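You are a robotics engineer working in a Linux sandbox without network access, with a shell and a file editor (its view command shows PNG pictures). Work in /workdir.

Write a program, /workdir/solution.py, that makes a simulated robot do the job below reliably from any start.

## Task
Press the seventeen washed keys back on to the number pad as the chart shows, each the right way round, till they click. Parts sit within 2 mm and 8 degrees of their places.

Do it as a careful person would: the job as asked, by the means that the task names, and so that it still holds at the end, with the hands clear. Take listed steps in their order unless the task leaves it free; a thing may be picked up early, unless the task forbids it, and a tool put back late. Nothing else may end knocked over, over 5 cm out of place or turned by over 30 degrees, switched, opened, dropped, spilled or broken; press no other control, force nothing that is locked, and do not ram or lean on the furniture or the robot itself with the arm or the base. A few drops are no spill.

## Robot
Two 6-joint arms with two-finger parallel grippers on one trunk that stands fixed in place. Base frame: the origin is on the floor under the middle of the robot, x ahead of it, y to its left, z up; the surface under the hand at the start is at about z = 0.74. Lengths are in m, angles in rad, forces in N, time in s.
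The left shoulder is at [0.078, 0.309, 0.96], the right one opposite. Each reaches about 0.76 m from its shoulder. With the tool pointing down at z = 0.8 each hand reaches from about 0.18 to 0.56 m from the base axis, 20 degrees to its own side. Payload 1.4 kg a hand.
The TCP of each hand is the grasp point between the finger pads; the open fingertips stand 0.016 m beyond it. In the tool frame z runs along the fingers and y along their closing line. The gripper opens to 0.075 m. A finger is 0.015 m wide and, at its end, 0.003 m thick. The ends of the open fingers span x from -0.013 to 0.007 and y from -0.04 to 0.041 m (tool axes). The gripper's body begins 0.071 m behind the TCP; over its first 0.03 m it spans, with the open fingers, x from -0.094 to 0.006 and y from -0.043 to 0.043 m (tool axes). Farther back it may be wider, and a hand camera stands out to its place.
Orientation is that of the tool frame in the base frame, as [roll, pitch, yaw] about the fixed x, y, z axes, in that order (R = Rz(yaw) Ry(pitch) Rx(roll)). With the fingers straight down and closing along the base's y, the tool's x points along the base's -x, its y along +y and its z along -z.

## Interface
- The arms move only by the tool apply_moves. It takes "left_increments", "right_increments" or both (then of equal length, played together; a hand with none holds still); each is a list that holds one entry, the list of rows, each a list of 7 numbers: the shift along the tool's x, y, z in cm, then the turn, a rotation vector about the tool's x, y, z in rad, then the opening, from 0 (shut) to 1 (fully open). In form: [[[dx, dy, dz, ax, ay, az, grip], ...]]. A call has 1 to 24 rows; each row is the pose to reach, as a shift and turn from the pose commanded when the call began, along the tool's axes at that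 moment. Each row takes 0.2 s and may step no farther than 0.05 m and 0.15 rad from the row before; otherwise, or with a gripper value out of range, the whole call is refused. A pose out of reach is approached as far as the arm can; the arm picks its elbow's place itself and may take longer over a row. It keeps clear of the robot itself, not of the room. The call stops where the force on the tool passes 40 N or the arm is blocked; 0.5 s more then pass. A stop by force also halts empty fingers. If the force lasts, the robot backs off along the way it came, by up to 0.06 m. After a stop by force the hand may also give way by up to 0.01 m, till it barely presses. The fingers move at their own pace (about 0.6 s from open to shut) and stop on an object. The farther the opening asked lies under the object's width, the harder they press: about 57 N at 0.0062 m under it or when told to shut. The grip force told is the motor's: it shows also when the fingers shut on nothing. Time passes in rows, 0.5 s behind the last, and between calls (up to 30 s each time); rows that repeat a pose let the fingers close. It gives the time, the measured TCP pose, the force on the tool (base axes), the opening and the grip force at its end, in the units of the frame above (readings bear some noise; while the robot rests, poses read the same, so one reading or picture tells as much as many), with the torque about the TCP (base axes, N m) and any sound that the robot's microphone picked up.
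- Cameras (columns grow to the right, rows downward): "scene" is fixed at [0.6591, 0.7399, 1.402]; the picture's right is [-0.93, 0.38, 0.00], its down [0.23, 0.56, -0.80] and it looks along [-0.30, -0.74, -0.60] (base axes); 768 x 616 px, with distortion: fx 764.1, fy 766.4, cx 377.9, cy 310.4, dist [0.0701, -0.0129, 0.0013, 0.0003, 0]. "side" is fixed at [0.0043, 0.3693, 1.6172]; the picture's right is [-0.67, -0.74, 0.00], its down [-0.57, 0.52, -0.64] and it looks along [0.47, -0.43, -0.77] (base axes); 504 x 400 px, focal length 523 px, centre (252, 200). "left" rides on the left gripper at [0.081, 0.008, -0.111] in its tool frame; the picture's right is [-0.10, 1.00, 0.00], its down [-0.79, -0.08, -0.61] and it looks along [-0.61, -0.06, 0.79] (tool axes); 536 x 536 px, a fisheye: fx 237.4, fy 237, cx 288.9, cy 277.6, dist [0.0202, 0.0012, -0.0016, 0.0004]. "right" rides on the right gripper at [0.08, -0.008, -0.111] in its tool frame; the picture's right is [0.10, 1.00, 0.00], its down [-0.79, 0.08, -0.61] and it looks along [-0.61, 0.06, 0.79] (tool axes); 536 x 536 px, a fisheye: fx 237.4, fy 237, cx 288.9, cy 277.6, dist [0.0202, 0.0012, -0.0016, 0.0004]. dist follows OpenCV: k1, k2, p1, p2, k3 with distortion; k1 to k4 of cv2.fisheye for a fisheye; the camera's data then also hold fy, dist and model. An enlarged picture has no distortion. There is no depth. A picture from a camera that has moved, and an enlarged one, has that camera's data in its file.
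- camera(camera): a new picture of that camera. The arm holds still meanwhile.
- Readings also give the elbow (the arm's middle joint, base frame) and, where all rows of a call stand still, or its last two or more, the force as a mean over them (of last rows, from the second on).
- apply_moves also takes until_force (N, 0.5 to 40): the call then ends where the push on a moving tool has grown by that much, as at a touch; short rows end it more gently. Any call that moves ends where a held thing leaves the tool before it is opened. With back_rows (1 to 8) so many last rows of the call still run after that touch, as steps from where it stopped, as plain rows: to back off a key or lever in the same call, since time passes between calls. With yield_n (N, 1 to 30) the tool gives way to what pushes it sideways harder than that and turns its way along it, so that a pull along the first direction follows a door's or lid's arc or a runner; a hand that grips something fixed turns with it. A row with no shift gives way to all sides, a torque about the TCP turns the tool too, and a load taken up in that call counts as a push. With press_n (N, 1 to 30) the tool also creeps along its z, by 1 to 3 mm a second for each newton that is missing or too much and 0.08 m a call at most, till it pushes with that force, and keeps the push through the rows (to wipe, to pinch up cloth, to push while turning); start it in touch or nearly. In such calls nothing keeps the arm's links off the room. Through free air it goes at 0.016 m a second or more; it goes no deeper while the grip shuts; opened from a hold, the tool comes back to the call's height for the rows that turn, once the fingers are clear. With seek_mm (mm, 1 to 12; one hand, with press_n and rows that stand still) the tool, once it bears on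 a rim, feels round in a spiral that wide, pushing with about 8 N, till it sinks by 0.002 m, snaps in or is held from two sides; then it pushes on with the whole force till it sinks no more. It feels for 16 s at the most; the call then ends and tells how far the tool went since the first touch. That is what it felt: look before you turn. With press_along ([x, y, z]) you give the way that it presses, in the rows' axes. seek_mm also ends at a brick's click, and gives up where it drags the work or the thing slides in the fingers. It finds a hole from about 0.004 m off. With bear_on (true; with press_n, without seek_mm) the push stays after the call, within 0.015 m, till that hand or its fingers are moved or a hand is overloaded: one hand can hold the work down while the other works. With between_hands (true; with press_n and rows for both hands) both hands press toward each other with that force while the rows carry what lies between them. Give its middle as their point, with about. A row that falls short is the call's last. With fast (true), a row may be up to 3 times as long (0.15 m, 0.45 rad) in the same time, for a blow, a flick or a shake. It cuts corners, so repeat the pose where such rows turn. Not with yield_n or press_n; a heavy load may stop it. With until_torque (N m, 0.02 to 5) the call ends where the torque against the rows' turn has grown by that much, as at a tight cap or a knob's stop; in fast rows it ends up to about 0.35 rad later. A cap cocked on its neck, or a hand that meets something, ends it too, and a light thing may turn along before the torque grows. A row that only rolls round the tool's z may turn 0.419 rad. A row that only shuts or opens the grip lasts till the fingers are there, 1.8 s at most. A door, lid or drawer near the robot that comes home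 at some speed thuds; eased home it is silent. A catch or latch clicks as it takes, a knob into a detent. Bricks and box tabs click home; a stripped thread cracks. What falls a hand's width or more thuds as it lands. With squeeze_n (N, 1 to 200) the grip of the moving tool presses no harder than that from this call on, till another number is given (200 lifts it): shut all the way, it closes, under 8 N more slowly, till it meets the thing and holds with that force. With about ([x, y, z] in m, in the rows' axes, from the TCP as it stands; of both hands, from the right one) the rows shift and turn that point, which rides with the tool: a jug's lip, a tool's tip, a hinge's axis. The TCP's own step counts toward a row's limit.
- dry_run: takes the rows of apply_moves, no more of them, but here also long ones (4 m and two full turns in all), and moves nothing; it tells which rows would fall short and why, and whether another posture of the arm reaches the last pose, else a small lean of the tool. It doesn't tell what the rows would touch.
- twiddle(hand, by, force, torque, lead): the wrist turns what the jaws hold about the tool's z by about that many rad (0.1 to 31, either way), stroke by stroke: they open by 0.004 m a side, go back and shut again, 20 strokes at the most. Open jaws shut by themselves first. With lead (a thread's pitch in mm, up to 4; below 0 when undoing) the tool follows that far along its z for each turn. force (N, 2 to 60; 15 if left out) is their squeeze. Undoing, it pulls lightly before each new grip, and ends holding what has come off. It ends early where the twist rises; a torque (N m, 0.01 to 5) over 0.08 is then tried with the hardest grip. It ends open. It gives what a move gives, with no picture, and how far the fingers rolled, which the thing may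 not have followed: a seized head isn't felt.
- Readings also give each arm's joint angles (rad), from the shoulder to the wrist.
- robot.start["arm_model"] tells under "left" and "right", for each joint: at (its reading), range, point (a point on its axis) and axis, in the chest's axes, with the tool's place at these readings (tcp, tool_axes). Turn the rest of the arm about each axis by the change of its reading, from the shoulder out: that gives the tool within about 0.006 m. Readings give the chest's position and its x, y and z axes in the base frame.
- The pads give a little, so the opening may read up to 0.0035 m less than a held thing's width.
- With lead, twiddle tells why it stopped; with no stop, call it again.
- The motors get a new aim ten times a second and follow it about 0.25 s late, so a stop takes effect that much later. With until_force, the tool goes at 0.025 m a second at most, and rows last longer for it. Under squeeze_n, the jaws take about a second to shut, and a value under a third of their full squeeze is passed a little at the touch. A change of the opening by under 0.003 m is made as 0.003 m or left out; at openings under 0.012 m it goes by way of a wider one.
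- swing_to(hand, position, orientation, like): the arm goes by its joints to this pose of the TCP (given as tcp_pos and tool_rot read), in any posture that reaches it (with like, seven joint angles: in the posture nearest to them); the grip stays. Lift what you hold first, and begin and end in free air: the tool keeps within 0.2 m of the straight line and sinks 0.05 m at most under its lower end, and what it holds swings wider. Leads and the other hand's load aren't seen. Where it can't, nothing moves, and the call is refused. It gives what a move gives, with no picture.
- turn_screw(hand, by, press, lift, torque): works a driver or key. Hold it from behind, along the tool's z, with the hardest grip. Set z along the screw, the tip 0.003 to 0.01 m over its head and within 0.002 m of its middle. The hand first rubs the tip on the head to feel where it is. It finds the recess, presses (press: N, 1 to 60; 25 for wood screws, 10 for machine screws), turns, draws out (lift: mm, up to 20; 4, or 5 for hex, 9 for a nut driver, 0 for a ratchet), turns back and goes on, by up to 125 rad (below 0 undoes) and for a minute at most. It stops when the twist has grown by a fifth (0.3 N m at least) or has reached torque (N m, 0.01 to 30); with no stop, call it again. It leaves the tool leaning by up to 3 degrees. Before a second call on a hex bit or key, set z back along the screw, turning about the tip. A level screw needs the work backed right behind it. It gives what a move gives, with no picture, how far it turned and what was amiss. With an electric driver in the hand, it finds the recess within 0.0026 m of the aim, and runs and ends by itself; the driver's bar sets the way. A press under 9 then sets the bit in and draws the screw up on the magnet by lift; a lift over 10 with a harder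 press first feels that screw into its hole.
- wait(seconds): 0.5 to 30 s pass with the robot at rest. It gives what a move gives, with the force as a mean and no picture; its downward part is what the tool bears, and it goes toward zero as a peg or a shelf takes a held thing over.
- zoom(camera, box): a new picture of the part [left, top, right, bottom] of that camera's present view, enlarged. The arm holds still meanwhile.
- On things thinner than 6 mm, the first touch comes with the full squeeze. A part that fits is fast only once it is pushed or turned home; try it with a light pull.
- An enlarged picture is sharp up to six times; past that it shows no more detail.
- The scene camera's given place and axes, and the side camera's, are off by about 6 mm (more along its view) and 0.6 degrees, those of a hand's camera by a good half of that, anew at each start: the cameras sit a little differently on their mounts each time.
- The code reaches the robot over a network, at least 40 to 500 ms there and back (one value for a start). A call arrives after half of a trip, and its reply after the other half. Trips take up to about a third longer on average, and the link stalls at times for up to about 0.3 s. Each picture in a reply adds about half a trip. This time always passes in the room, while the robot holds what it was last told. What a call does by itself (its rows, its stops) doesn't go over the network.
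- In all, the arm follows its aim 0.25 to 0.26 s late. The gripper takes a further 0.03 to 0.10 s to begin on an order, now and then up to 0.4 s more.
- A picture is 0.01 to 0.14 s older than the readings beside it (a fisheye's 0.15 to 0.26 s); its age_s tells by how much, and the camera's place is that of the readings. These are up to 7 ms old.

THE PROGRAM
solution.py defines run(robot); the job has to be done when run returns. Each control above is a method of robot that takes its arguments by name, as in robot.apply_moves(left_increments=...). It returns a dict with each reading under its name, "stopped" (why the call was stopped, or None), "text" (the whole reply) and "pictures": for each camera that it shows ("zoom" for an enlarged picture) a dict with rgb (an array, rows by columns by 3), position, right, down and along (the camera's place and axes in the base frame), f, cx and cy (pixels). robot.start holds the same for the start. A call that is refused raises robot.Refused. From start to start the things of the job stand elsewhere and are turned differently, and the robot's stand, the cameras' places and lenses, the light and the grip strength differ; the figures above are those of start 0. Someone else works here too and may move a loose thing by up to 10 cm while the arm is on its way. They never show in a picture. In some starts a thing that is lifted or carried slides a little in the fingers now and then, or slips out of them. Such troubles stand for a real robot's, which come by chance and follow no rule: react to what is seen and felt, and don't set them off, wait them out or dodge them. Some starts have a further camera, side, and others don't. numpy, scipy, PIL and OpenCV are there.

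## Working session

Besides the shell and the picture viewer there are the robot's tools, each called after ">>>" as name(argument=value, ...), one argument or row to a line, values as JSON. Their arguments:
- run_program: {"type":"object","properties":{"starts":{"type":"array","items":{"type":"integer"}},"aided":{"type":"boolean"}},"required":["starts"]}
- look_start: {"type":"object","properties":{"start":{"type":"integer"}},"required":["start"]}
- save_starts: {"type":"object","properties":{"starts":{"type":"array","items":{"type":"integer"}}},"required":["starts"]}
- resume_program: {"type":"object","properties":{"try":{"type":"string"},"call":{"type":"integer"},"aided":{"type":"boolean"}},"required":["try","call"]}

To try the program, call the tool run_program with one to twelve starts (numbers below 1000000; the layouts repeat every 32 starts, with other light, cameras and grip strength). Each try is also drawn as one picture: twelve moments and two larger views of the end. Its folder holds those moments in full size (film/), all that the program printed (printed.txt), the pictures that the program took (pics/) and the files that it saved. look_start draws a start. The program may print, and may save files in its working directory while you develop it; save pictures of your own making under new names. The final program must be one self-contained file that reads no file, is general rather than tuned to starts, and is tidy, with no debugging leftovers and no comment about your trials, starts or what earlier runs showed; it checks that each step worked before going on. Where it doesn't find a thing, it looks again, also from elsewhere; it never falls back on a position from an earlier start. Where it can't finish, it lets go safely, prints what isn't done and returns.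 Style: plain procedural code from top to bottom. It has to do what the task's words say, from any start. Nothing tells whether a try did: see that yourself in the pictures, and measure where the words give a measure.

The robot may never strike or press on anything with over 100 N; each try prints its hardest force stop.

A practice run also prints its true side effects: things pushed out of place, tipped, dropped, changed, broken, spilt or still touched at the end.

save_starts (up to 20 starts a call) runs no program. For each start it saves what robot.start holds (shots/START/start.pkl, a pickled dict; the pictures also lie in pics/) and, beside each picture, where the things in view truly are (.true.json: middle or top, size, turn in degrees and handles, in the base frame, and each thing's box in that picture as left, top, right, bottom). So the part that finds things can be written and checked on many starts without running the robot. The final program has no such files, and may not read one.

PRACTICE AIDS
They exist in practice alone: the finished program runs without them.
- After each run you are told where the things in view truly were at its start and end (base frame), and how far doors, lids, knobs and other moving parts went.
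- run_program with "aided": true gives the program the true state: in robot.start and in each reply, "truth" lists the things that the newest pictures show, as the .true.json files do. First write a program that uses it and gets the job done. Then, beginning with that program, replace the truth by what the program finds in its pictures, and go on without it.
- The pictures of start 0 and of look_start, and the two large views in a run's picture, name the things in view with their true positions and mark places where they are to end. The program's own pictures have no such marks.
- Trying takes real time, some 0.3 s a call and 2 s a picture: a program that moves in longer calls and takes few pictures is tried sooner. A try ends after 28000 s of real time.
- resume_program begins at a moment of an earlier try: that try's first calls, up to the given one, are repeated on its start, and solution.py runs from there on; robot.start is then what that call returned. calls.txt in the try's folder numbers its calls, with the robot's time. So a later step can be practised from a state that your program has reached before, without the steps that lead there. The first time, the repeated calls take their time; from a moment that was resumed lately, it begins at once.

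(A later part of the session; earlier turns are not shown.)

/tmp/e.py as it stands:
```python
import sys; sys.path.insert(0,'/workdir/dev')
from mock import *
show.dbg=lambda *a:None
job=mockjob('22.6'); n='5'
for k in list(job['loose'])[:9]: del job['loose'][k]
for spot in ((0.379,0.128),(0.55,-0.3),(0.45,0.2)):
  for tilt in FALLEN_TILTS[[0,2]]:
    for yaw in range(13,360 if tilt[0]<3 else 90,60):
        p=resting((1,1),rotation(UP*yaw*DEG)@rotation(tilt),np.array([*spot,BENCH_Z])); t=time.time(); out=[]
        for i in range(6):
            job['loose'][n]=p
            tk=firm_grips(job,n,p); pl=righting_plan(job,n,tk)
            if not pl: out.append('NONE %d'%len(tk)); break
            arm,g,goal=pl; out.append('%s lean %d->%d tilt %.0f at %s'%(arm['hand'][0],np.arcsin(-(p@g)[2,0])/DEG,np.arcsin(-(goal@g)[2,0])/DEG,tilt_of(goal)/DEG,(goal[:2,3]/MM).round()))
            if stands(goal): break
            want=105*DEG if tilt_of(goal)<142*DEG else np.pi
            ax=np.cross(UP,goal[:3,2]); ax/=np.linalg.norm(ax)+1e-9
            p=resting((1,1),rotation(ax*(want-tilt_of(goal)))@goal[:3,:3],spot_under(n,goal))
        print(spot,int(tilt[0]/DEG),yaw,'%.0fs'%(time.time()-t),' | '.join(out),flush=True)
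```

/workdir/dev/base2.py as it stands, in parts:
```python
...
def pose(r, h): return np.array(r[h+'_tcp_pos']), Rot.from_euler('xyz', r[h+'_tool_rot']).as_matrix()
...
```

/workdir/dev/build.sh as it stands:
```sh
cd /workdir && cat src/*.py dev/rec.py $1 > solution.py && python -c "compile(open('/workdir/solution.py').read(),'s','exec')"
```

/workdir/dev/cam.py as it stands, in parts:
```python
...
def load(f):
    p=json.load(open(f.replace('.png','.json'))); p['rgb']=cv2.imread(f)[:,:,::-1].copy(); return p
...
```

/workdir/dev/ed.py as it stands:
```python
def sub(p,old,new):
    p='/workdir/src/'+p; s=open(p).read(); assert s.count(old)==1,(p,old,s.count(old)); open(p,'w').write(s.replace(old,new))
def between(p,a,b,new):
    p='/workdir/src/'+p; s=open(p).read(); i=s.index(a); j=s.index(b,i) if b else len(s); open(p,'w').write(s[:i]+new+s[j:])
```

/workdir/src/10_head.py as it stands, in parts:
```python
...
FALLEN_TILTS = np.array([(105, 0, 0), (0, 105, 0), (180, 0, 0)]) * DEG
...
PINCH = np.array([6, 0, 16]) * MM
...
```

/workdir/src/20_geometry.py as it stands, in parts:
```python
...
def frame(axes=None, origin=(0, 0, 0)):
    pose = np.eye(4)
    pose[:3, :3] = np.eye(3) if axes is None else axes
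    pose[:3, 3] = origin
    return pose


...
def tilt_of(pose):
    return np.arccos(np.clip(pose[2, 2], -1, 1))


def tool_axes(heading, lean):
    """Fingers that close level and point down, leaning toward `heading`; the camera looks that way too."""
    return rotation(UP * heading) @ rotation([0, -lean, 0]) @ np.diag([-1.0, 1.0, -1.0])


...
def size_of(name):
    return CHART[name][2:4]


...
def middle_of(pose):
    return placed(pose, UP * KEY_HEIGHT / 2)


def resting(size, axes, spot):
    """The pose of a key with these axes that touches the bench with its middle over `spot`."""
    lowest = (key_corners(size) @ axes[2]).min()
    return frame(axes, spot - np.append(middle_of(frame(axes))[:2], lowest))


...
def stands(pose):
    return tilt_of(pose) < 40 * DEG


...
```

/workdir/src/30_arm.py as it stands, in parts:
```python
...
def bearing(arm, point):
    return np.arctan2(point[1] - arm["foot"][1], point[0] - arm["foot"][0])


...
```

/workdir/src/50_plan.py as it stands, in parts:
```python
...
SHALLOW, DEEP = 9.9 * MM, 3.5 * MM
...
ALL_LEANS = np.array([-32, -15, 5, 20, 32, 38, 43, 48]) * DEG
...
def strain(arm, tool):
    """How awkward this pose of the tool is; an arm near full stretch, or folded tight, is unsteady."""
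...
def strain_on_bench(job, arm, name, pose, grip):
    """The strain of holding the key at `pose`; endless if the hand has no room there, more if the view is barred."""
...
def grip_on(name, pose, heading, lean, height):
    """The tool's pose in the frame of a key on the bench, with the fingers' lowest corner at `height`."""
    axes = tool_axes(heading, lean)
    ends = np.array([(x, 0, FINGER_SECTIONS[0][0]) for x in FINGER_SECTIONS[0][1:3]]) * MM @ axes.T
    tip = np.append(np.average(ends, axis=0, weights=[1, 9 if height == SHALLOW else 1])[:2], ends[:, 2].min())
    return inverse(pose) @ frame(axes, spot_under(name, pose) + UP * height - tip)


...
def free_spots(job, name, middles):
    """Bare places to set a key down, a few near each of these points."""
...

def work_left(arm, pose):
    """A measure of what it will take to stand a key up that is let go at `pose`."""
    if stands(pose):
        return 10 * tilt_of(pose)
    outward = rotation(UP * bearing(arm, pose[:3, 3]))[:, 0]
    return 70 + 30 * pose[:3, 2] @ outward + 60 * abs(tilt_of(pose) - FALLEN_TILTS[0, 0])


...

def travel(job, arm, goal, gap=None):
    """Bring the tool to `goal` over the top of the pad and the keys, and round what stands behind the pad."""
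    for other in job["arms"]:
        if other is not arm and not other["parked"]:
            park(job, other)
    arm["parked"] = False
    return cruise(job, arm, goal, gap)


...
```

```bash
cd /workdir && python - <<'E'
import sys; sys.path.insert(0,'dev')
from ed import sub, between
between('50_plan.py',"def work_left","def travel",'''def ready_to_right(job, pose):
    """Whether a hand can take a key that lies on its side at `pose` with a lean that leaves room to turn it up."""
    facing = np.arctan2(pose[1, 2], pose[0, 2])
    holds = [tool_axes(facing + np.pi, ALL_LEANS[-1]), tool_axes(facing, ALL_LEANS[0])]
    return any(strain(arm, frame(axes, middle_of(pose) - axes @ PINCH)) < 12 for arm in job["arms"] for axes in holds)


def righting_plan(job, name, takes):
    """A way to turn a fallen key up, or on toward that, by the hand's lean: arm, grip and new pose, or None."""
    plans = []
    for arm in job["arms"]:
        spots = free_spots(job, name, [(x, y * np.sign(arm["foot"][1])) for x, y in [(0.33, 0.27), (0.36, 0.15), (0.44, 0.2)]])
        for spot, swing, lean in itertools.product(spots, (0, 0.8, -0.8, 1.6, -1.6), ALL_LEANS):
            axes = tool_axes(bearing(arm, spot) + swing, lean)
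            for cost, _, grip in (take for take in takes if take[1] is arm):
                goal = resting(size_of(name), axes @ grip[:3, :3].T, spot)
                left = 30 * tilt_of(goal) if stands(goal) else 60 + 200 * abs(tilt_of(goal) - FALLEN_TILTS[0, 0])
                plans.append((cost + left + abs(swing), arm, grip, goal))
    best, plan = np.inf, None
    for cost, arm, grip, goal in sorted(plans, key=lambda plan: plan[0]):
        if cost < best and strain_on_bench(job, arm, name, goal, grip) < 12:
            cost += 0 if stands(goal) or ready_to_right(job, goal) else 15
            if cost < best:
                best, plan = cost, (arm, grip, goal)
    return plan


''')
sub('50_plan.py',"holds = [tool_axes(facing + np.pi, ALL_LEANS[-1]), tool_axes(facing, ALL_LEANS[0])]","turns = [tool_axes(facing + np.pi, ALL_LEANS[-1]), tool_axes(facing, ALL_LEANS[0])]")
sub('50_plan.py',"for axes in holds)","for axes in turns)")
E
sh dev/build.sh; timeout 500 python /tmp/e.py
```

```text
(0.379, 0.128) 105 13 0s r lean 43->-32 tilt 30 at [ 343. -219.]
(0.379, 0.128) 105 73 5s l lean 19->20 tilt 105 at [374. 216.] | l lean 20->20 tilt 105 at [374. 216.] | l lean 20->20 tilt 105 at [374. 216.] | l lean 20->20 tilt 105 at [374. 216.] | l lean 20->20 tilt 105 at [374. 216.] | l lean 20->20 tilt 105 at [374. 216.]
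(0.379, 0.128) 105 133 0s l lean -32->47 tilt 25 at [377. 221.]
(0.379, 0.128) 105 193 0s l lean 38->-32 tilt 35 at [382. 217.]
(0.379, 0.128) 105 253 0s r lean 48->-32 tilt 25 at [ 343. -219.]
(0.379, 0.128) 105 313 0s r lean 48->-32 tilt 25 at [ 343. -219.]
(0.379, 0.128) 180 13 1s r lean 42->-31 tilt 105 at [ 343. -214.] | r lean 42->-32 tilt 30 at [ 343. -219.]
(0.379, 0.128) 180 73 1s r lean 42->-31 tilt 105 at [ 343. -214.] | r lean 42->-31 tilt 30 at [ 343. -219.]
(0.55, -0.3) 105 13 1s r lean 20->19 tilt 105 at [ 333. -222.] | r lean -31->48 tilt 25 at [ 377. -201.]
(0.55, -0.3) 105 73 1s r lean 19->20 tilt 105 at [ 333. -222.] | r lean -31->47 tilt 25 at [ 377. -201.]
(0.55, -0.3) 105 133 1s r lean 20->20 tilt 105 at [ 333. -222.] | r lean -32->48 tilt 25 at [ 377. -201.]
(0.55, -0.3) 105 193 0s r lean 48->-32 tilt 25 at [ 343. -219.]
(0.55, -0.3) 105 253 0s r lean 48->-32 tilt 25 at [ 343. -219.]
(0.55, -0.3) 105 313 0s r lean 48->-32 tilt 25 at [ 343. -219.]
(0.55, -0.3) 180 13 1s r lean 42->-31 tilt 105 at [ 343. -214.] | r lean 42->-32 tilt 30 at [ 343. -219.]
(0.55, -0.3) 180 73 1s r lean 42->-31 tilt 105 at [ 343. -214.] | r lean 42->-31 tilt 30 at [ 343. -219.]
(0.45, 0.2) 105 13 0s l lean -32->48 tilt 25 at [377. 221.]
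(0.45, 0.2) 105 73 5s l lean 19->20 tilt 105 at [374. 216.] | l lean 20->20 tilt 105 at [374. 216.] | l lean 20->20 tilt 105 at [374. 216.] | l lean 20->20 tilt 105 at [374. 216.] | l lean 20->20 tilt 105 at [374. 216.] | l lean 20->20 tilt 105 at [374. 216.]
(0.45, 0.2) 105 133 5s l lean 20->20 tilt 105 at [374. 216.] | l lean 20->20 tilt 105 at [374. 216.] | l lean 20->20 tilt 105 at [374. 216.] | l lean 20->20 tilt 105 at [374. 216.] | l lean 20->20 tilt 105 at [374. 216.] | l lean 20->20 tilt 105 at [374. 216.]
(0.45, 0.2) 105 193 1s l lean 5->5 tilt 105 at [387. 218.] | l lean 48->-32 tilt 25 at [381. 217.]
(0.45, 0.2) 105 253 0s l lean 48->-32 tilt 25 at [381. 217.]
(0.45, 0.2) 105 313 0s r lean 48->-32 tilt 25 at [ 343. -219.]
(0.45, 0.2) 180 13 1s l lean 42->-31 tilt 105 at [383. 214.] | l lean 5->5 tilt 105 at [387. 218.] | l lean 47->-31 tilt 25 at [381. 217.]
(0.45, 0.2) 180 73 1s l lean 42->-31 tilt 105 at [383. 214.] | l lean 4->4 tilt 105 at [387. 218.] | l lean 47->-31 tilt 25 at [381. 217.]
```

```bash
cd /workdir && python - <<'E'
import sys; sys.path.insert(0,'dev')
from ed import sub, between
between('50_plan.py',"def ready_to_right","def righting_plan",'''def trouble_to_right(job, name, pose):
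    """Nothing if a key on its side at `pose` can be taken with a lean that leaves room to turn it up.

    Otherwise the more, the farther its top faces away from the robot.
    """
    facing = np.arctan2(pose[1, 2], pose[0, 2])
    grips = [grip_on(name, pose, facing + np.pi, ALL_LEANS[-2], DEEP), grip_on(name, pose, facing, ALL_LEANS[0], DEEP)]
    ready = any(strain_on_bench(job, arm, name, pose, grip) < 10 for arm in job["arms"] for grip in grips)
    return 0 if ready else 25 + 10 * np.cos(facing)


''')
sub('50_plan.py',"0 if stands(goal) or ready_to_right(job, goal) else 15","0 if stands(goal) else trouble_to_right(job, name, goal)")
E
sh dev/build.sh; timeout 500 python /tmp/e.py | awk -F'|' '{print NF, $1}' | cut -c1-40 | paste - - -
```

```text
1 (0.379, 0.128) 105 13 0s r lean 43->-3	2 (0.379, 0.128) 105 73 1s l lean 19->20	1 (0.379, 0.128) 105 133 0s l lean -32->
1 (0.379, 0.128) 105 193 0s l lean 38->-	1 (0.379, 0.128) 105 253 0s r lean 48->-	1 (0.379, 0.128) 105 313 0s r lean 48->-
2 (0.379, 0.128) 180 13 1s r lean 42->-3	2 (0.379, 0.128) 180 73 1s r lean 42->-3	2 (0.55, -0.3) 105 13 0s r lean 20->19 t
2 (0.55, -0.3) 105 73 0s r lean 19->20 t	2 (0.55, -0.3) 105 133 0s r lean 20->20 	1 (0.55, -0.3) 105 193 0s r lean 48->-32
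1 (0.55, -0.3) 105 253 0s r lean 48->-32	1 (0.55, -0.3) 105 313 0s r lean 48->-32	2 (0.55, -0.3) 180 13 2s r lean 42->-31 
2 (0.55, -0.3) 180 73 1s r lean 42->-31 	1 (0.45, 0.2) 105 13 0s l lean -32->48 t	2 (0.45, 0.2) 105 73 1s l lean 19->20 ti
2 (0.45, 0.2) 105 133 1s l lean 20->20 t	2 (0.45, 0.2) 105 193 0s l lean 5->5 til	1 (0.45, 0.2) 105 253 0s l lean 48->-32 
1 (0.45, 0.2) 105 313 0s r lean 48->-32 	2 (0.45, 0.2) 180 13 1s l lean 42->-31 t	2 (0.45, 0.2) 180 73 1s l lean 42->-31 t
```

>>> run_program(
  starts=[17,18,19,20,21,22,23,24,26,29,30,76],
  aided=true,
)

```text
start 17: the program ran to its end; ended at 1562 s after 859 calls; force stops 0; side effects: none; picture: runs/024_start17/film.png
truly, at the start (base frame, m): blue key middle [0.363, -0.085, 0.747], turned -88.0 degrees; grey key middle [0.502, 0.283, 0.747], turned -96.0 degrees; grey key middle [0.344, 0.185, 0.747], turned -41.0 degrees; grey key middle [0.601, 0.262, 0.747], turned -33.0 degrees; white key middle [0.468, -0.199, 0.747], turned -75.0 degrees; white key middle [0.626, 0.131, 0.747], turned -83.0 degrees; white key middle [0.514, -0.229, 0.747], turned -84.0 degrees; grey key middle [0.385, 0.315, 0.747], turned -115.0 degrees; white key middle [0.581, -0.237, 0.747], turned -89.0 degrees; white key middle [0.548, 0.219, 0.747], turned -78.0 degrees; white key middle [0.53, 0.119, 0.747], turned -74.0 degrees; white key middle [0.485, -0.336, 0.747], turned -113.0 degrees; white key middle [0.607, -0.048, 0.747], turned -70.0 degrees; white key middle [0.419, -0.157, 0.747], turned -80.0 degrees; orange key middle [0.593, -0.166, 0.747], turned -115.0 degrees; white key middle [0.425, -0.081, 0.747], turned 28.0 degrees
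truly, at the end (base frame, m): blue key middle [0.532, 0.049, 0.772], turned -90.0 degrees; grey key middle [0.532, 0.03, 0.772], turned -90.0 degrees; grey key middle [0.532, 0.011, 0.772], turned -90.0 degrees; grey key middle [0.532, -0.008, 0.772], turned -90.0 degrees; white key middle [0.512, 0.049, 0.772], turned -90.0 degrees; white key middle [0.512, 0.03, 0.772], turned -90.0 degrees; white key middle [0.512, 0.011, 0.772], turned -90.0 degrees; grey key middle [0.503, -0.008, 0.772], turned -90.0 degrees; white key middle [0.493, 0.049, 0.772], turned -90.0 degrees; white key middle [0.493, 0.03, 0.772], turned -90.0 degrees; white key middle [0.493, 0.011, 0.772], turned -90.0 degrees; white key middle [0.474, 0.049, 0.772], turned -90.0 degrees; white key middle [0.474, 0.03, 0.772], turned -90.0 degrees; white key middle [0.474, 0.011, 0.772], turned -90.0 degrees; orange key middle [0.465, -0.008, 0.772], turned -90.0 degrees; white key middle [0.455, 0.039, 0.772], turned -90.0 degrees
All seventeen keys are home.

start 18: the program ran to its end; ended at 1886 s after 1003 calls; force stops 0; side effects: none; picture: runs/024_start18/film.png
truly, at the start (base frame, m): blue key middle [0.407, -0.314, 0.747], turned -131.0 degrees; grey key middle [0.375, 0.097, 0.747], turned -84.0 degrees; grey key middle [0.547, 0.196, 0.747], turned -58.0 degrees; grey key middle [0.471, 0.166, 0.747], turned -79.0 degrees; white key middle [0.45, -0.283, 0.747], turned -83.0 degrees; white key middle [0.588, 0.113, 0.747], turned -140.0 degrees; white key middle [0.629, -0.355, 0.747], turned -104.0 degrees; grey key middle [0.388, 0.258, 0.747], turned -48.0 degrees; white key middle [0.628, -0.31, 0.747], turned -96.0 degrees; white key middle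 [0.524, 0.131, 0.747], turned -86.0 degrees; white key middle [0.608, 0.061, 0.747], turned -51.0 degrees; white key middle [0.362, -0.317, 0.747], turned -58.0 degrees; white key middle [0.624, -0.201, 0.747], turned -65.0 degrees; white key middle [0.424, -0.181, 0.747], turned -52.0 degrees; orange key middle [0.489, -0.377, 0.747], turned -88.0 degrees; white key middle [0.619, -0.258, 0.747], turned -1.0 degrees
truly, at the end (base frame, m): blue key middle [0.532, -0.051, 0.772], turned -90.0 degrees; grey key middle [0.532, -0.071, 0.772], turned -90.0 degrees; grey key middle [0.532, -0.09, 0.772], turned -90.0 degrees; grey key middle [0.532, -0.109, 0.772], turned -90.0 degrees; white key middle [0.513, -0.051, 0.772], turned -90.0 degrees; white key middle [0.513, -0.071, 0.772], turned -90.0 degrees; white key middle [0.513, -0.09, 0.772], turned -90.0 degrees; grey key middle [0.503, -0.109, 0.772], turned -90.0 degrees; white key middle [0.494, -0.051, 0.772], turned -90.0 degrees; white key middle [0.494, -0.07, 0.772], turned -90.0 degrees; white key middle [0.494, -0.09, 0.772], turned -90.0 degrees; white key middle [0.475, -0.051, 0.772], turned -90.0 degrees; white key middle [0.475, -0.07, 0.772], turned -90.0 degrees; white key middle [0.475, -0.089, 0.772], turned -90.0 degrees; orange key middle [0.465, -0.109, 0.772], turned -90.0 degrees; white key middle [0.456, -0.061, 0.772], turned -90.0 degrees
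All seventeen keys are home.

start 19: the program ran to its end; ended at 1408 s after 855 calls; force stops 0; side effects: none; picture: runs/024_start19/film.png
truly, at the start (base frame, m): blue key middle [0.332, -0.21, 0.747], turned -129.0 degrees; grey key middle [0.504, 0.165, 0.747], turned -57.0 degrees; grey key middle [0.348, 0.116, 0.747], turned -48.0 degrees; grey key middle [0.509, 0.207, 0.747], turned -102.0 degrees; white key middle [0.395, -0.203, 0.747], turned -46.0 degrees; white key middle [0.597, 0.049, 0.747], turned -77.0 degrees; white key middle [0.476, -0.278, 0.747], turned -97.0 degrees; grey key middle [0.384, 0.177, 0.747], turned -80.0 degrees; white key middle [0.561, -0.279, 0.747], turned -136.0 degrees; white key middle [0.576, 0.199, 0.747], turned -126.0 degrees; white key middle [0.366, -0.047, 0.747], turned -102.0 degrees; white key middle [0.364, -0.353, 0.747], turned -45.0 degrees; white key middle [0.536, -0.188, 0.747], turned 8.0 degrees; white key middle [0.406, -0.257, 0.747], turned -38.0 degrees; orange key middle [0.497, -0.402, 0.747], turned -180.0 degrees; white key middle [0.508, -0.343, 0.747], turned -11.0 degrees
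truly, at the end (base frame, m): blue key middle [0.532, -0.051, 0.772], turned -90.0 degrees; grey key middle [0.532, -0.07, 0.772], turned -90.0 degrees; grey key middle [0.532, -0.089, 0.772], turned -89.0 degrees; grey key middle [0.532, -0.108, 0.772], turned -89.0 degrees; white key middle [0.512, -0.051, 0.772], turned -90.0 degrees; white key middle [0.512, -0.07, 0.772], turned -90.0 degrees; white key middle [0.512, -0.089, 0.772], turned -90.0 degrees; grey key middle [0.503, -0.108, 0.772], turned -90.0 degrees; white key middle [0.493, -0.051, 0.772], turned -90.0 degrees; white key middle [0.493, -0.07, 0.772], turned -90.0 degrees; white key middle [0.493, -0.089, 0.772], turned -90.0 degrees; white key middle [0.474, -0.051, 0.772], turned -90.0 degrees; white key middle [0.474, -0.07, 0.772], turned -90.0 degrees; white key middle [0.474, -0.089, 0.772], turned -89.0 degrees; orange key middle [0.465, -0.108, 0.772], turned -90.0 degrees; white key middle [0.455, -0.061, 0.772], turned -90.0 degrees
All seventeen keys are home.

start 20: the program ran to its end; ended at 1683 s after 1033 calls; force stops 0; side effects: none; picture: runs/024_start20/film.png
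truly, at the start (base frame, m): blue key middle [0.507, -0.366, 0.747], turned -63.0 degrees; grey key middle [0.404, 0.029, 0.747], turned -87.0 degrees; grey key middle [0.452, 0.088, 0.747], turned -78.0 degrees; grey key middle [0.589, 0.083, 0.747], turned -85.0 degrees; white key middle [0.444, -0.249, 0.747], turned -58.0 degrees; white key middle [0.456, -0.017, 0.747], turned -145.0 degrees; white key middle [0.576, -0.453, 0.747], turned -50.0 degrees; grey key middle [0.536, 0.157, 0.747], turned -115.0 degrees; white key middle [0.648, -0.376, 0.747], turned -96.0 degrees; white key middle [0.417, 0.201, 0.747], turned -94.0 degrees; white key middle [0.597, -0.03, 0.747], turned -48.0 degrees; white key middle [0.322, -0.326, 0.747], turned -92.0 degrees; white key middle [0.57, -0.229, 0.747], turned -63.0 degrees; white key middle [0.456, -0.307, 0.747], turned -89.0 degrees; orange key middle [0.517, -0.48, 0.747], turned -90.0 degrees; white key middle [0.393, -0.279, 0.747], turned -29.0 degrees
truly, at the end (base frame, m): blue key middle [0.533, -0.102, 0.772], turned -90.0 degrees; grey key middle [0.533, -0.121, 0.772], turned -90.0 degrees; grey key middle [0.533, -0.14, 0.772], turned -90.0 degrees; grey key middle [0.533, -0.159, 0.772], turned -90.0 degrees; white key middle [0.514, -0.102, 0.772], turned -90.0 degrees; white key middle [0.514, -0.121, 0.772], turned -90.0 degrees; white key middle [0.514, -0.14, 0.772], turned -90.0 degrees; grey key middle [0.504, -0.159, 0.772], turned -90.0 degrees; white key middle [0.495, -0.102, 0.772], turned -90.0 degrees; white key middle [0.495, -0.121, 0.772], turned -90.0 degrees; white key middle [0.495, -0.14, 0.772], turned -90.0 degrees; white key middle [0.475, -0.102, 0.772], turned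 -90.0 degrees; white key middle [0.475, -0.121, 0.772], turned -90.0 degrees; white key middle [0.475, -0.14, 0.772], turned -90.0 degrees; orange key middle [0.466, -0.159, 0.772], turned -90.0 degrees; white key middle [0.456, -0.112, 0.772], turned -90.0 degrees
All seventeen keys are home.

start 21: the program ran to its end; ended at 1861 s after 1079 calls; force stops 0; side effects: none; picture: runs/024_start21/film.png
truly, at the start (base frame, m): blue key middle [0.492, -0.231, 0.747], turned -107.0 degrees; grey key middle [0.486, 0.122, 0.747], turned -48.0 degrees; grey key middle [0.409, 0.091, 0.747], turned -99.0 degrees; grey key middle [0.46, -0.013, 0.747], turned -48.0 degrees; white key middle [0.438, -0.317, 0.747], turned -81.0 degrees; white key middle [0.557, 0.004, 0.747], turned -98.0 degrees; white key middle [0.654, -0.379, 0.747], turned -47.0 degrees; grey key middle [0.502, 0.171, 0.747], turned -100.0 degrees; white key middle [0.603, -0.363, 0.747], turned -122.0 degrees; white key middle [0.576, 0.195, 0.747], turned -101.0 degrees; white key middle [0.594, -0.062, 0.747], turned -50.0 degrees; white key middle [0.369, -0.406, 0.747], turned -98.0 degrees; white key middle [0.556, -0.292, 0.747], turned -96.0 degrees; white key middle [0.394, -0.218, 0.747], turned -51.0 degrees; orange key middle [0.497, -0.419, 0.747], turned -116.0 degrees; white key middle [0.566, -0.241, 0.747], turned -23.0 degrees
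truly, at the end (base frame, m): blue key middle [0.532, -0.101, 0.772], turned -90.0 degrees; grey key middle [0.532, -0.12, 0.772], turned -90.0 degrees; grey key middle [0.532, -0.139, 0.772], turned -90.0 degrees; grey key middle [0.532, -0.158, 0.772], turned -90.0 degrees; white key middle [0.513, -0.101, 0.772], turned -90.0 degrees; white key middle [0.513, -0.12, 0.772], turned -90.0 degrees; white key middle [0.513, -0.139, 0.772], turned -90.0 degrees; grey key middle [0.504, -0.158, 0.772], turned -90.0 degrees; white key middle [0.494, -0.101, 0.772], turned -90.0 degrees; white key middle [0.494, -0.12, 0.772], turned -90.0 degrees; white key middle [0.494, -0.139, 0.772], turned -90.0 degrees; white key middle [0.475, -0.101, 0.772], turned -90.0 degrees; white key middle [0.475, -0.12, 0.772], turned -90.0 degrees; white key middle [0.475, -0.139, 0.772], turned -90.0 degrees; orange key middle [0.466, -0.158, 0.772], turned -90.0 degrees; white key middle [0.456, -0.111, 0.772], turned -90.0 degrees
All seventeen keys are home.

start 22: the program ran to its end; ended at 2079 s after 1039 calls; force stops 0; side effects: none; picture: runs/024_start22/film.png
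truly, at the start (base frame, m): blue key middle [0.332, -0.153, 0.747], turned -89.0 degrees; grey key middle [0.365, 0.209, 0.747], turned -79.0 degrees; grey key middle [0.316, 0.2, 0.747], turned -101.0 degrees; grey key middle [0.556, 0.172, 0.747], turned -90.0 degrees; white key middle [0.324, -0.03, 0.747], turned -85.0 degrees; white key middle [0.542, 0.228, 0.747], turned -135.0 degrees; white key middle [0.501, -0.21, 0.747], turned -105.0 degrees; grey key middle [0.572, 0.42, 0.747], turned -47.0 degrees; white key middle [0.573, -0.167, 0.747], turned -125.0 degrees; white key middle [0.411, 0.399, 0.747], turned -73.0 degrees; white key middle [0.495, 0.177, 0.747], turned -47.0 degrees; white key middle [0.55, -0.217, 0.747], turned -80.0 degrees; white key middle [0.548, -0.115, 0.747], turned -66.0 degrees; white key middle [0.466, -0.066, 0.747], turned -49.0 degrees; orange key middle [0.429, -0.281, 0.747], turned -82.0 degrees; white key middle [0.369, -0.075, 0.747], turned -46.0 degrees
truly, at the end (base frame, m): blue key middle [0.532, 0.099, 0.772], turned -90.0 degrees; grey key middle [0.532, 0.08, 0.772], turned -90.0 degrees; grey key middle [0.532, 0.061, 0.772], turned -90.0 degrees; grey key middle [0.532, 0.042, 0.772], turned -90.0 degrees; white key middle [0.513, 0.099, 0.772], turned -90.0 degrees; white key middle [0.513, 0.08, 0.772], turned -90.0 degrees; white key middle [0.513, 0.061, 0.772], turned -90.0 degrees; grey key middle [0.503, 0.042, 0.772], turned -90.0 degrees; white key middle [0.494, 0.099, 0.772], turned -90.0 degrees; white key middle [0.494, 0.08, 0.772], turned -90.0 degrees; white key middle [0.494, 0.061, 0.772], turned -90.0 degrees; white key middle [0.475, 0.099, 0.772], turned -91.0 degrees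; white key middle [0.475, 0.08, 0.772], turned -90.0 degrees; white key middle [0.474, 0.061, 0.772], turned -90.0 degrees; orange key middle [0.465, 0.042, 0.772], turned -90.0 degrees; white key middle [0.455, 0.089, 0.772], turned -90.0 degrees
All seventeen keys are home.

start 23: the program ran to its end; ended at 2421 s after 1317 calls; force stops 1, the hardest at 40 N; side effects: none; picture: runs/024_start23/film.png
truly, at the start (base frame, m): blue key middle [0.332, -0.265, 0.747], turned -110.0 degrees; grey key middle [0.567, 0.195, 0.747], turned -50.0 degrees; grey key middle [0.321, 0.152, 0.747], turned -113.0 degrees; grey key middle [0.501, 0.187, 0.747], turned -91.0 degrees; white key middle [0.326, -0.161, 0.747], turned -60.0 degrees; white key middle [0.558, 0.039, 0.747], turned -106.0 degrees; white key middle [0.498, -0.35, 0.747], turned -90.0 degrees; grey key middle [0.51, 0.234, 0.747], turned -68.0 degrees; white key middle [0.46, -0.199, 0.747], turned -136.0 degrees; white key middle [0.447, 0.259, 0.747], turned -136.0 degrees; white key middle [0.39, -0.027, 0.747], turned -65.0 degrees; white key middle [0.391, -0.396, 0.747], turned -103.0 degrees; white key middle [0.471, -0.284, 0.747], turned -73.0 degrees; white key middle [0.538, -0.195, 0.747], turned -55.0 degrees; orange key middle [0.495, -0.397, 0.747], turned -79.0 degrees; white key middle [0.383, -0.265, 0.747], turned 8.0 degrees
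truly, at the end (base frame, m): blue key middle [0.532, -0.051, 0.772], turned -90.0 degrees; grey key middle [0.532, -0.07, 0.772], turned -90.0 degrees; grey key middle [0.532, -0.089, 0.772], turned -180.0 degrees; grey key middle [0.532, -0.109, 0.772], turned -90.0 degrees; white key middle [0.513, -0.051, 0.772], turned -90.0 degrees; white key middle [0.513, -0.07, 0.772], turned -90.0 degrees; white key middle [0.513, -0.089, 0.772], turned -90.0 degrees; grey key middle [0.504, -0.109, 0.772], turned -90.0 degrees; white key middle [0.494, -0.051, 0.772], turned -90.0 degrees; white key middle [0.494, -0.07, 0.772], turned -90.0 degrees; white key middle [0.494, -0.089, 0.772], turned -90.0 degrees; white key middle [0.475, -0.051, 0.772], turned -90.0 degrees; white key middle [0.475, -0.07, 0.772], turned -90.0 degrees; white key middle [0.475, -0.089, 0.772], turned -90.0 degrees; orange key middle [0.466, -0.109, 0.772], turned -90.0 degrees; white key middle [0.456, -0.061, 0.772], turned -90.0 degrees
All seventeen keys are home.

start 24: the program ran to its end; ended at 1812 s after 1005 calls; force stops 0; side effects: none; picture: runs/024_start24/film.png
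truly, at the start (base frame, m): blue key middle [0.411, -0.287, 0.747], turned -102.0 degrees; grey key middle [0.621, 0.058, 0.747], turned -94.0 degrees; grey key middle [0.312, 0.076, 0.747], turned -82.0 degrees; grey key middle [0.479, 0.022, 0.747], turned -43.0 degrees; white key middle [0.516, -0.277, 0.747], turned -170.0 degrees; white key middle [0.559, 0.086, 0.747], turned -106.0 degrees; white key middle [0.437, -0.325, 0.747], turned -95.0 degrees; grey key middle [0.625, 0.219, 0.747], turned -6.0 degrees; white key middle [0.575, -0.355, 0.747], turned -148.0 degrees; white key middle [0.365, 0.133, 0.747], turned -94.0 degrees; white key middle [0.488, 0.112, 0.747], turned -96.0 degrees; white key middle [0.565, -0.408, 0.747], turned -84.0 degrees; white key middle [0.574, -0.197, 0.747], turned -58.0 degrees; white key middle [0.368, -0.139, 0.747], turned -36.0 degrees; orange key middle [0.552, -0.472, 0.747], turned -100.0 degrees; white key middle [0.508, -0.36, 0.747], turned 4.0 degrees
truly, at the end (base frame, m): blue key middle [0.532, -0.052, 0.772], turned -91.0 degrees; grey key middle [0.532, -0.071, 0.772], turned -90.0 degrees; grey key middle [0.532, -0.09, 0.772], turned -90.0 degrees; grey key middle [0.532, -0.109, 0.772], turned -90.0 degrees; white key middle [0.513, -0.052, 0.772], turned -91.0 degrees; white key middle [0.513, -0.071, 0.772], turned -90.0 degrees; white key middle [0.513, -0.09, 0.772], turned -90.0 degrees; grey key middle [0.503, -0.109, 0.772], turned -90.0 degrees; white key middle [0.494, -0.052, 0.772], turned -90.0 degrees; white key middle [0.494, -0.071, 0.772], turned -90.0 degrees; white key middle [0.494, -0.09, 0.772], turned -90.0 degrees; white key middle [0.475, -0.051, 0.772], turned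 -90.0 degrees; white key middle [0.475, -0.071, 0.772], turned -90.0 degrees; white key middle [0.475, -0.09, 0.772], turned -90.0 degrees; orange key middle [0.465, -0.109, 0.772], turned -90.0 degrees; white key middle [0.456, -0.061, 0.772], turned -90.0 degrees
All seventeen keys are home.

start 26: the program ran to its end; ended at 1687 s after 983 calls; force stops 0; side effects: none; picture: runs/024_start26/film.png
truly, at the start (base frame, m): blue key middle [0.366, -0.219, 0.747], turned -82.0 degrees; grey key middle [0.502, 0.166, 0.747], turned -64.0 degrees; grey key middle [0.431, 0.124, 0.747], turned -94.0 degrees; grey key middle [0.665, 0.229, 0.747], turned -47.0 degrees; white key middle [0.437, -0.199, 0.747], turned -87.0 degrees; white key middle [0.649, 0.062, 0.747], turned -92.0 degrees; white key middle [0.553, -0.289, 0.747], turned -72.0 degrees; grey key middle [0.419, 0.183, 0.747], turned -110.0 degrees; white key middle [0.54, -0.246, 0.747], turned -100.0 degrees; white key middle [0.569, 0.212, 0.747], turned -133.0 degrees; white key middle [0.48, 0.077, 0.747], turned -68.0 degrees; white key middle [0.585, -0.339, 0.747], turned -84.0 degrees; white key middle [0.634, -0.238, 0.747], turned 178.0 degrees; white key middle [0.416, -0.102, 0.747], turned -101.0 degrees; orange key middle [0.561, -0.387, 0.747], turned -88.0 degrees; white key middle [0.595, -0.174, 0.747], turned 1.0 degrees
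truly, at the end (base frame, m): blue key middle [0.582, -0.002, 0.772], turned -90.0 degrees; grey key middle [0.582, -0.021, 0.772], turned -90.0 degrees; grey key middle [0.582, -0.04, 0.772], turned -90.0 degrees; grey key middle [0.582, -0.059, 0.772], turned -90.0 degrees; white key middle [0.563, -0.002, 0.772], turned -90.0 degrees; white key middle [0.563, -0.021, 0.772], turned -89.0 degrees; white key middle [0.563, -0.04, 0.772], turned -90.0 degrees; grey key middle [0.553, -0.059, 0.772], turned -90.0 degrees; white key middle [0.544, -0.002, 0.772], turned -90.0 degrees; white key middle [0.544, -0.021, 0.772], turned -90.0 degrees; white key middle [0.544, -0.04, 0.772], turned -90.0 degrees; white key middle [0.525, -0.002, 0.772], turned -90.0 degrees; white key middle [0.525, -0.021, 0.772], turned -90.0 degrees; white key middle [0.525, -0.04, 0.772], turned -90.0 degrees; orange key middle [0.515, -0.059, 0.772], turned -90.0 degrees; white key middle [0.506, -0.012, 0.772], turned -90.0 degrees
All seventeen keys are home.

start 29: the program ran to its end; ended at 1605 s after 955 calls; force stops 1, the hardest at 40 N; side effects: none; picture: runs/024_start29/film.png
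truly, at the start (base frame, m): blue key middle [0.552, -0.189, 0.747], turned -70.0 degrees; grey key middle [0.549, 0.258, 0.747], turned -84.0 degrees; grey key middle [0.407, 0.14, 0.747], turned -68.0 degrees; grey key middle [0.509, 0.255, 0.747], turned -68.0 degrees; white key middle [0.369, -0.102, 0.747], turned -56.0 degrees; white key middle [0.523, 0.13, 0.747], turned -78.0 degrees; white key middle [0.652, -0.202, 0.747], turned -99.0 degrees; grey key middle [0.548, 0.331, 0.747], turned -81.0 degrees; white key middle [0.731, -0.173, 0.747], turned 72.0 degrees; white key middle [0.564, 0.367, 0.747], turned -90.0 degrees; white key middle [0.606, 0.221, 0.747], turned -42.0 degrees; white key middle [0.487, -0.245, 0.747], turned -82.0 degrees; white key middle [0.482, -0.132, 0.747], turned -48.0 degrees; white key middle [0.594, -0.07, 0.747], turned -56.0 degrees; orange key middle [0.536, -0.277, 0.747], turned -113.0 degrees; white key middle [0.439, -0.099, 0.747], turned 74.0 degrees
truly, at the end (base frame, m): blue key middle [0.582, 0.049, 0.772], turned -90.0 degrees; grey key middle [0.582, 0.03, 0.772], turned -90.0 degrees; grey key middle [0.582, 0.011, 0.772], turned -90.0 degrees; grey key middle [0.582, -0.009, 0.772], turned -89.0 degrees; white key middle [0.563, 0.049, 0.772], turned -90.0 degrees; white key middle [0.563, 0.03, 0.772], turned -90.0 degrees; white key middle [0.563, 0.011, 0.772], turned -90.0 degrees; grey key middle [0.553, -0.009, 0.772], turned -90.0 degrees; white key middle [0.544, 0.049, 0.772], turned -90.0 degrees; white key middle [0.544, 0.03, 0.772], turned -90.0 degrees; white key middle [0.544, 0.011, 0.772], turned -90.0 degrees; white key middle [0.525, 0.049, 0.772], turned -91.0 degrees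; white key middle [0.524, 0.03, 0.772], turned -90.0 degrees; white key middle [0.524, 0.011, 0.772], turned -90.0 degrees; orange key middle [0.515, -0.008, 0.772], turned -90.0 degrees; white key middle [0.505, 0.039, 0.772], turned -90.0 degrees
All seventeen keys are home.

start 30: the program ran to its end; ended at 1632 s after 947 calls; force stops 0; side effects: none; picture: runs/024_start30/film.png
truly, at the start (base frame, m): blue key middle [0.538, -0.285, 0.747], turned -99.0 degrees; grey key middle [0.618, 0.009, 0.747], turned -61.0 degrees; grey key middle [0.492, 0.126, 0.747], turned -54.0 degrees; grey key middle [0.624, 0.102, 0.747], turned -44.0 degrees; white key middle [0.455, -0.34, 0.747], turned -64.0 degrees; white key middle [0.568, -0.013, 0.747], turned -114.0 degrees; white key middle [0.622, -0.381, 0.747], turned -74.0 degrees; grey key middle [0.379, 0.099, 0.747], turned -103.0 degrees; white key middle [0.587, -0.245, 0.747], turned -92.0 degrees; white key middle [0.316, 0.042, 0.747], turned -139.0 degrees; white key middle [0.527, 0.054, 0.747], turned -75.0 degrees; white key middle [0.426, -0.44, 0.747], turned -48.0 degrees; white key middle [0.548, -0.363, 0.747], turned 177.0 degrees; white key middle [0.467, -0.254, 0.747], turned -50.0 degrees; orange key middle [0.492, -0.492, 0.747], turned -61.0 degrees; white key middle [0.372, -0.292, 0.747], turned 23.0 degrees
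truly, at the end (base frame, m): blue key middle [0.532, -0.101, 0.772], turned -90.0 degrees; grey key middle [0.531, -0.12, 0.772], turned -90.0 degrees; grey key middle [0.531, -0.139, 0.772], turned -90.0 degrees; grey key middle [0.531, -0.158, 0.772], turned -90.0 degrees; white key middle [0.512, -0.101, 0.772], turned -90.0 degrees; white key middle [0.512, -0.12, 0.772], turned -90.0 degrees; white key middle [0.512, -0.139, 0.772], turned -90.0 degrees; grey key middle [0.503, -0.158, 0.772], turned -90.0 degrees; white key middle [0.493, -0.101, 0.772], turned -90.0 degrees; white key middle [0.493, -0.12, 0.772], turned -90.0 degrees; white key middle [0.493, -0.139, 0.772], turned -90.0 degrees; white key middle [0.474, -0.101, 0.772], turned -90.0 degrees; white key middle [0.474, -0.12, 0.772], turned -90.0 degrees; white key middle [0.474, -0.139, 0.772], turned -90.0 degrees; orange key middle [0.465, -0.158, 0.772], turned -90.0 degrees; white key middle [0.455, -0.111, 0.772], turned -90.0 degrees
All seventeen keys are home.

start 76: the program ran to its end; ended at 1937 s after 1142 calls; force stops 0; side effects: none; picture: runs/024_start76/film.png
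truly, at the start (base frame, m): blue key middle [0.538, -0.203, 0.747], turned -74.0 degrees; grey key middle [0.55, 0.324, 0.747], turned -33.0 degrees; grey key middle [0.419, 0.318, 0.747], turned -84.0 degrees; grey key middle [0.681, 0.184, 0.747], turned -93.0 degrees; white key middle [0.43, -0.093, 0.747], turned -70.0 degrees; white key middle [0.499, 0.167, 0.747], turned -82.0 degrees; white key middle [0.646, -0.247, 0.747], turned -85.0 degrees; grey key middle [0.625, 0.387, 0.747], turned -52.0 degrees; white key middle [0.685, -0.083, 0.747], turned -86.0 degrees; white key middle [0.487, 0.354, 0.747], turned -127.0 degrees; white key middle [0.568, 0.21, 0.747], turned -57.0 degrees; white key middle [0.615, -0.161, 0.747], turned -97.0 degrees; white key middle [0.494, -0.091, 0.747], turned -31.0 degrees; white key middle [0.669, 0.037, 0.747], turned -71.0 degrees; orange key middle [0.554, -0.27, 0.747], turned -83.0 degrees; white key middle [0.487, -0.046, 0.747], turned -4.0 degrees
truly, at the end (base frame, m): blue key middle [0.582, 0.099, 0.772], turned -90.0 degrees; grey key middle [0.582, 0.08, 0.772], turned -90.0 degrees; grey key middle [0.582, 0.061, 0.772], turned -90.0 degrees; grey key middle [0.582, 0.042, 0.772], turned -90.0 degrees; white key middle [0.563, 0.099, 0.772], turned -90.0 degrees; white key middle [0.563, 0.08, 0.772], turned -91.0 degrees; white key middle [0.563, 0.061, 0.772], turned -89.0 degrees; grey key middle [0.553, 0.042, 0.772], turned -90.0 degrees; white key middle [0.544, 0.099, 0.772], turned -90.0 degrees; white key middle [0.544, 0.08, 0.772], turned -90.0 degrees; white key middle [0.544, 0.061, 0.772], turned -90.0 degrees; white key middle [0.525, 0.099, 0.772], turned -92.0 degrees; white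 key middle [0.524, 0.08, 0.772], turned -90.0 degrees; white key middle [0.669, 0.037, 0.747], turned -71.0 degrees; orange key middle [0.515, 0.042, 0.772], turned -90.0 degrees; white key middle [0.505, 0.089, 0.772], turned -91.0 degrees
Not done: these keys are not home: 3
```

```bash
cd /workdir && mkdir -p old/v4 && cp src/* old/v4/; python - <<'E'
import json,numpy as np
for i,n in ((2,'x'),(1,'/'),(3,'-'),(7,'+')):
    out=[]
    for s in range(32):
        T=json.load(open('/workdir/shots/%d/pics/000_scene.true.json'%s))['things']
        if len(T)<16: continue
        t=T[i]; b=np.degrees(np.arctan2(t['centre'][1],t['centre'][0])); out.append((t['yaw']+90,round(b),s))
    print(n,len(out),sorted((int(a),b,s) for a,b,s in out))
E
grep -n "NO PLAN\|KEY 3\|read.* 3 " runs/024_start76/dbg.txt; grep -c "SET ASIDE" runs/024_*/dbg.txt; grep -n "STOP\|>>" runs/024_*/dbg.txt
```

```text
x 32 [(-27, 29, 28), (-23, 25, 23), (-21, 7, 25), (-15, 26, 2), (-14, 22, 8), (-13, 13, 15), (-11, 32, 22), (-9, 13, 21), (-4, 16, 26), (-4, 24, 14), (-1, 15, 13), (-1, 23, 0), (0, 11, 3), (1, -1, 10), (6, 37, 12), (8, 14, 24), (12, 11, 20), (12, 17, 4), (12, 35, 1), (16, 33, 16), (20, 32, 27), (22, 19, 29), (23, 22, 31), (30, 28, 7), (32, 20, 18), (36, 14, 30), (37, 3, 9), (40, 31, 6), (42, 9, 11), (42, 18, 19), (44, 11, 5), (49, 28, 17)]
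/ 32 [(-13, 24, 8), (-6, 29, 17), (-4, 5, 24), (-3, 17, 31), (-2, 17, 10), (2, 18, 27), (3, 4, 20), (4, 14, 2), (6, 15, 18), (6, 16, 14), (6, 25, 1), (6, 25, 29), (9, 27, 0), (11, 30, 22), (12, 22, 15), (14, 14, 6), (15, 22, 13), (24, 3, 25), (24, 35, 16), (26, 11, 5), (26, 18, 26), (29, 1, 30), (33, 18, 19), (37, 4, 3), (40, 19, 23), (41, 15, 4), (42, 14, 21), (48, 28, 7), (50, 14, 9), (51, 34, 28), (57, 31, 12), (60, 17, 11)]
- 32 [(-12, 22, 19), (-7, 15, 31), (-7, 21, 8), (-7, 25, 11), (-3, 15, 12), (-1, 20, 23), (0, 17, 22), (5, 8, 20), (8, 14, 5), (9, 20, 13), (11, 19, 18), (12, 19, 2), (20, 17, 25), (22, 27, 29), (23, 32, 27), (28, 21, 0), (34, 22, 14), (36, 14, 3), (37, 10, 7), (37, 30, 28), (39, 17, 15), (40, 18, 1), (42, -2, 21), (43, 19, 26), (46, 9, 30), (46, 28, 16), (47, 3, 24), (54, -1, 10), (54, 16, 9), (57, 24, 17), (60, 20, 6), (61, -1, 4)]
+ 32 [(-35, 22, 6), (-31, 29, 31), (-30, 27, 14), (-25, 16, 20), (-25, 39, 17), (-24, 30, 13), (-22, 22, 25), (-21, 33, 28), (-20, 24, 26), (-18, 20, 4), (-14, 16, 5), (-13, 15, 30), (-10, 19, 21), (-8, 22, 3), (-4, 32, 0), (1, 29, 8), (6, 36, 27), (9, 25, 9), (9, 31, 29), (10, 25, 19), (11, 22, 2), (22, 25, 23), (23, 17, 10), (26, 33, 1), (28, 25, 7), (34, 25, 11), (38, 32, 12), (39, 23, 16), (40, 27, 15), (42, 34, 18), (43, 36, 22), (84, 19, 24)]
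18:  read 21 3 0.95 0.97 [683.7  35.8 741. ] -71
42:  NO PLAN 3
391:  read 206 3 0.95 0.95 [685.6  32.8 743.1] -70
392:KEY 3 cost inf ('left', 25) t 1530.3 call 919 [685.6  32.8 750.2] -70 0
394:  NO PLAN 3
398:  read 212 3 0.96 0.99 [685.7  34.6 742. ] -70
399:KEY 3 cost inf ('left', 25) t 1550.0 call 928 [685.7  34.6 749. ] -70 0
401:  NO PLAN 3
405:  read 218 3 0.96 0.97 [685.1  33.4 742.8] -71
406:KEY 3 cost inf ('left', 25) t 1569.5 call 937 [685.1  33.4 749.8] -71 0
408:  NO PLAN 3
runs/024_start17/dbg.txt:0
runs/024_start18/dbg.txt:1
runs/024_start19/dbg.txt:1
runs/024_start20/dbg.txt:2
runs/024_start21/dbg.txt:0
runs/024_start22/dbg.txt:0
runs/024_start23/dbg.txt:3
runs/024_start24/dbg.txt:2
runs/024_start26/dbg.txt:2
runs/024_start29/dbg.txt:0
runs/024_start30/dbg.txt:0
runs/024_start76/dbg.txt:3
runs/024_start23/dbg.txt:151:   >> STOP stopped in row 7 (right hand): the held thing left the tool; the commanded pose is now the measured one
runs/024_start23/dbg.txt:288:   >> STOP stopped in row 9 (right hand): the held thing left the tool; the commanded pose is now the measured one
runs/024_start23/dbg.txt:321:   >> STOP stopped in row 4 (left hand): the force on the tool passed its limit at 40 N (the readings are from after the stop); the commanded pose is now the measured one
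runs/024_start23/dbg.txt:490:   >> STOP stopped in row 16 (right hand): the held thing left the tool; the commanded pose is now the measured one
runs/024_start24/dbg.txt:336:   >> STOP stopped in row 16 (right hand): the held thing left the tool; the commanded pose is now the measured one
runs/024_start26/dbg.txt:61:   >> STOP stopped in row 9 (right hand): the arm was blocked; the commanded pose is now the measured one
runs/024_start26/dbg.txt:91:   >> STOP stopped in row 9 (right hand): the arm was blocked; the commanded pose is now the measured one
runs/024_start29/dbg.txt:79:   >> STOP stopped in row 9 (left hand): the arm was blocked; the commanded pose is now the measured one
runs/024_start29/dbg.txt:100:   >> STOP stopped in row 9 (left hand): the arm was blocked; the commanded pose is now the measured one
runs/024_start29/dbg.txt:119:   >> STOP stopped in row 9 (left hand): the arm was blocked; the commanded pose is now the measured one
runs/024_start29/dbg.txt:187:   >> STOP stopped in row 9 (right hand): the arm was blocked; the commanded pose is now the measured one
runs/024_start29/dbg.txt:196:   >> STOP stopped in row 4 (right hand): the force on the tool passed its limit at 40 N (the readings are from after the stop); the commanded pose is now the measured one
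runs/024_start76/dbg.txt:115:   >> STOP stopped in row 9 (left hand): the arm was blocked; the commanded pose is now the measured one
runs/024_start76/dbg.txt:136:   >> STOP stopped in row 9 (left hand): the arm was blocked; the commanded pose is now the measured one
runs/024_start76/dbg.txt:311:   >> STOP stopped in row 9 (left hand): the arm was blocked; the commanded pose is now the measured one
```

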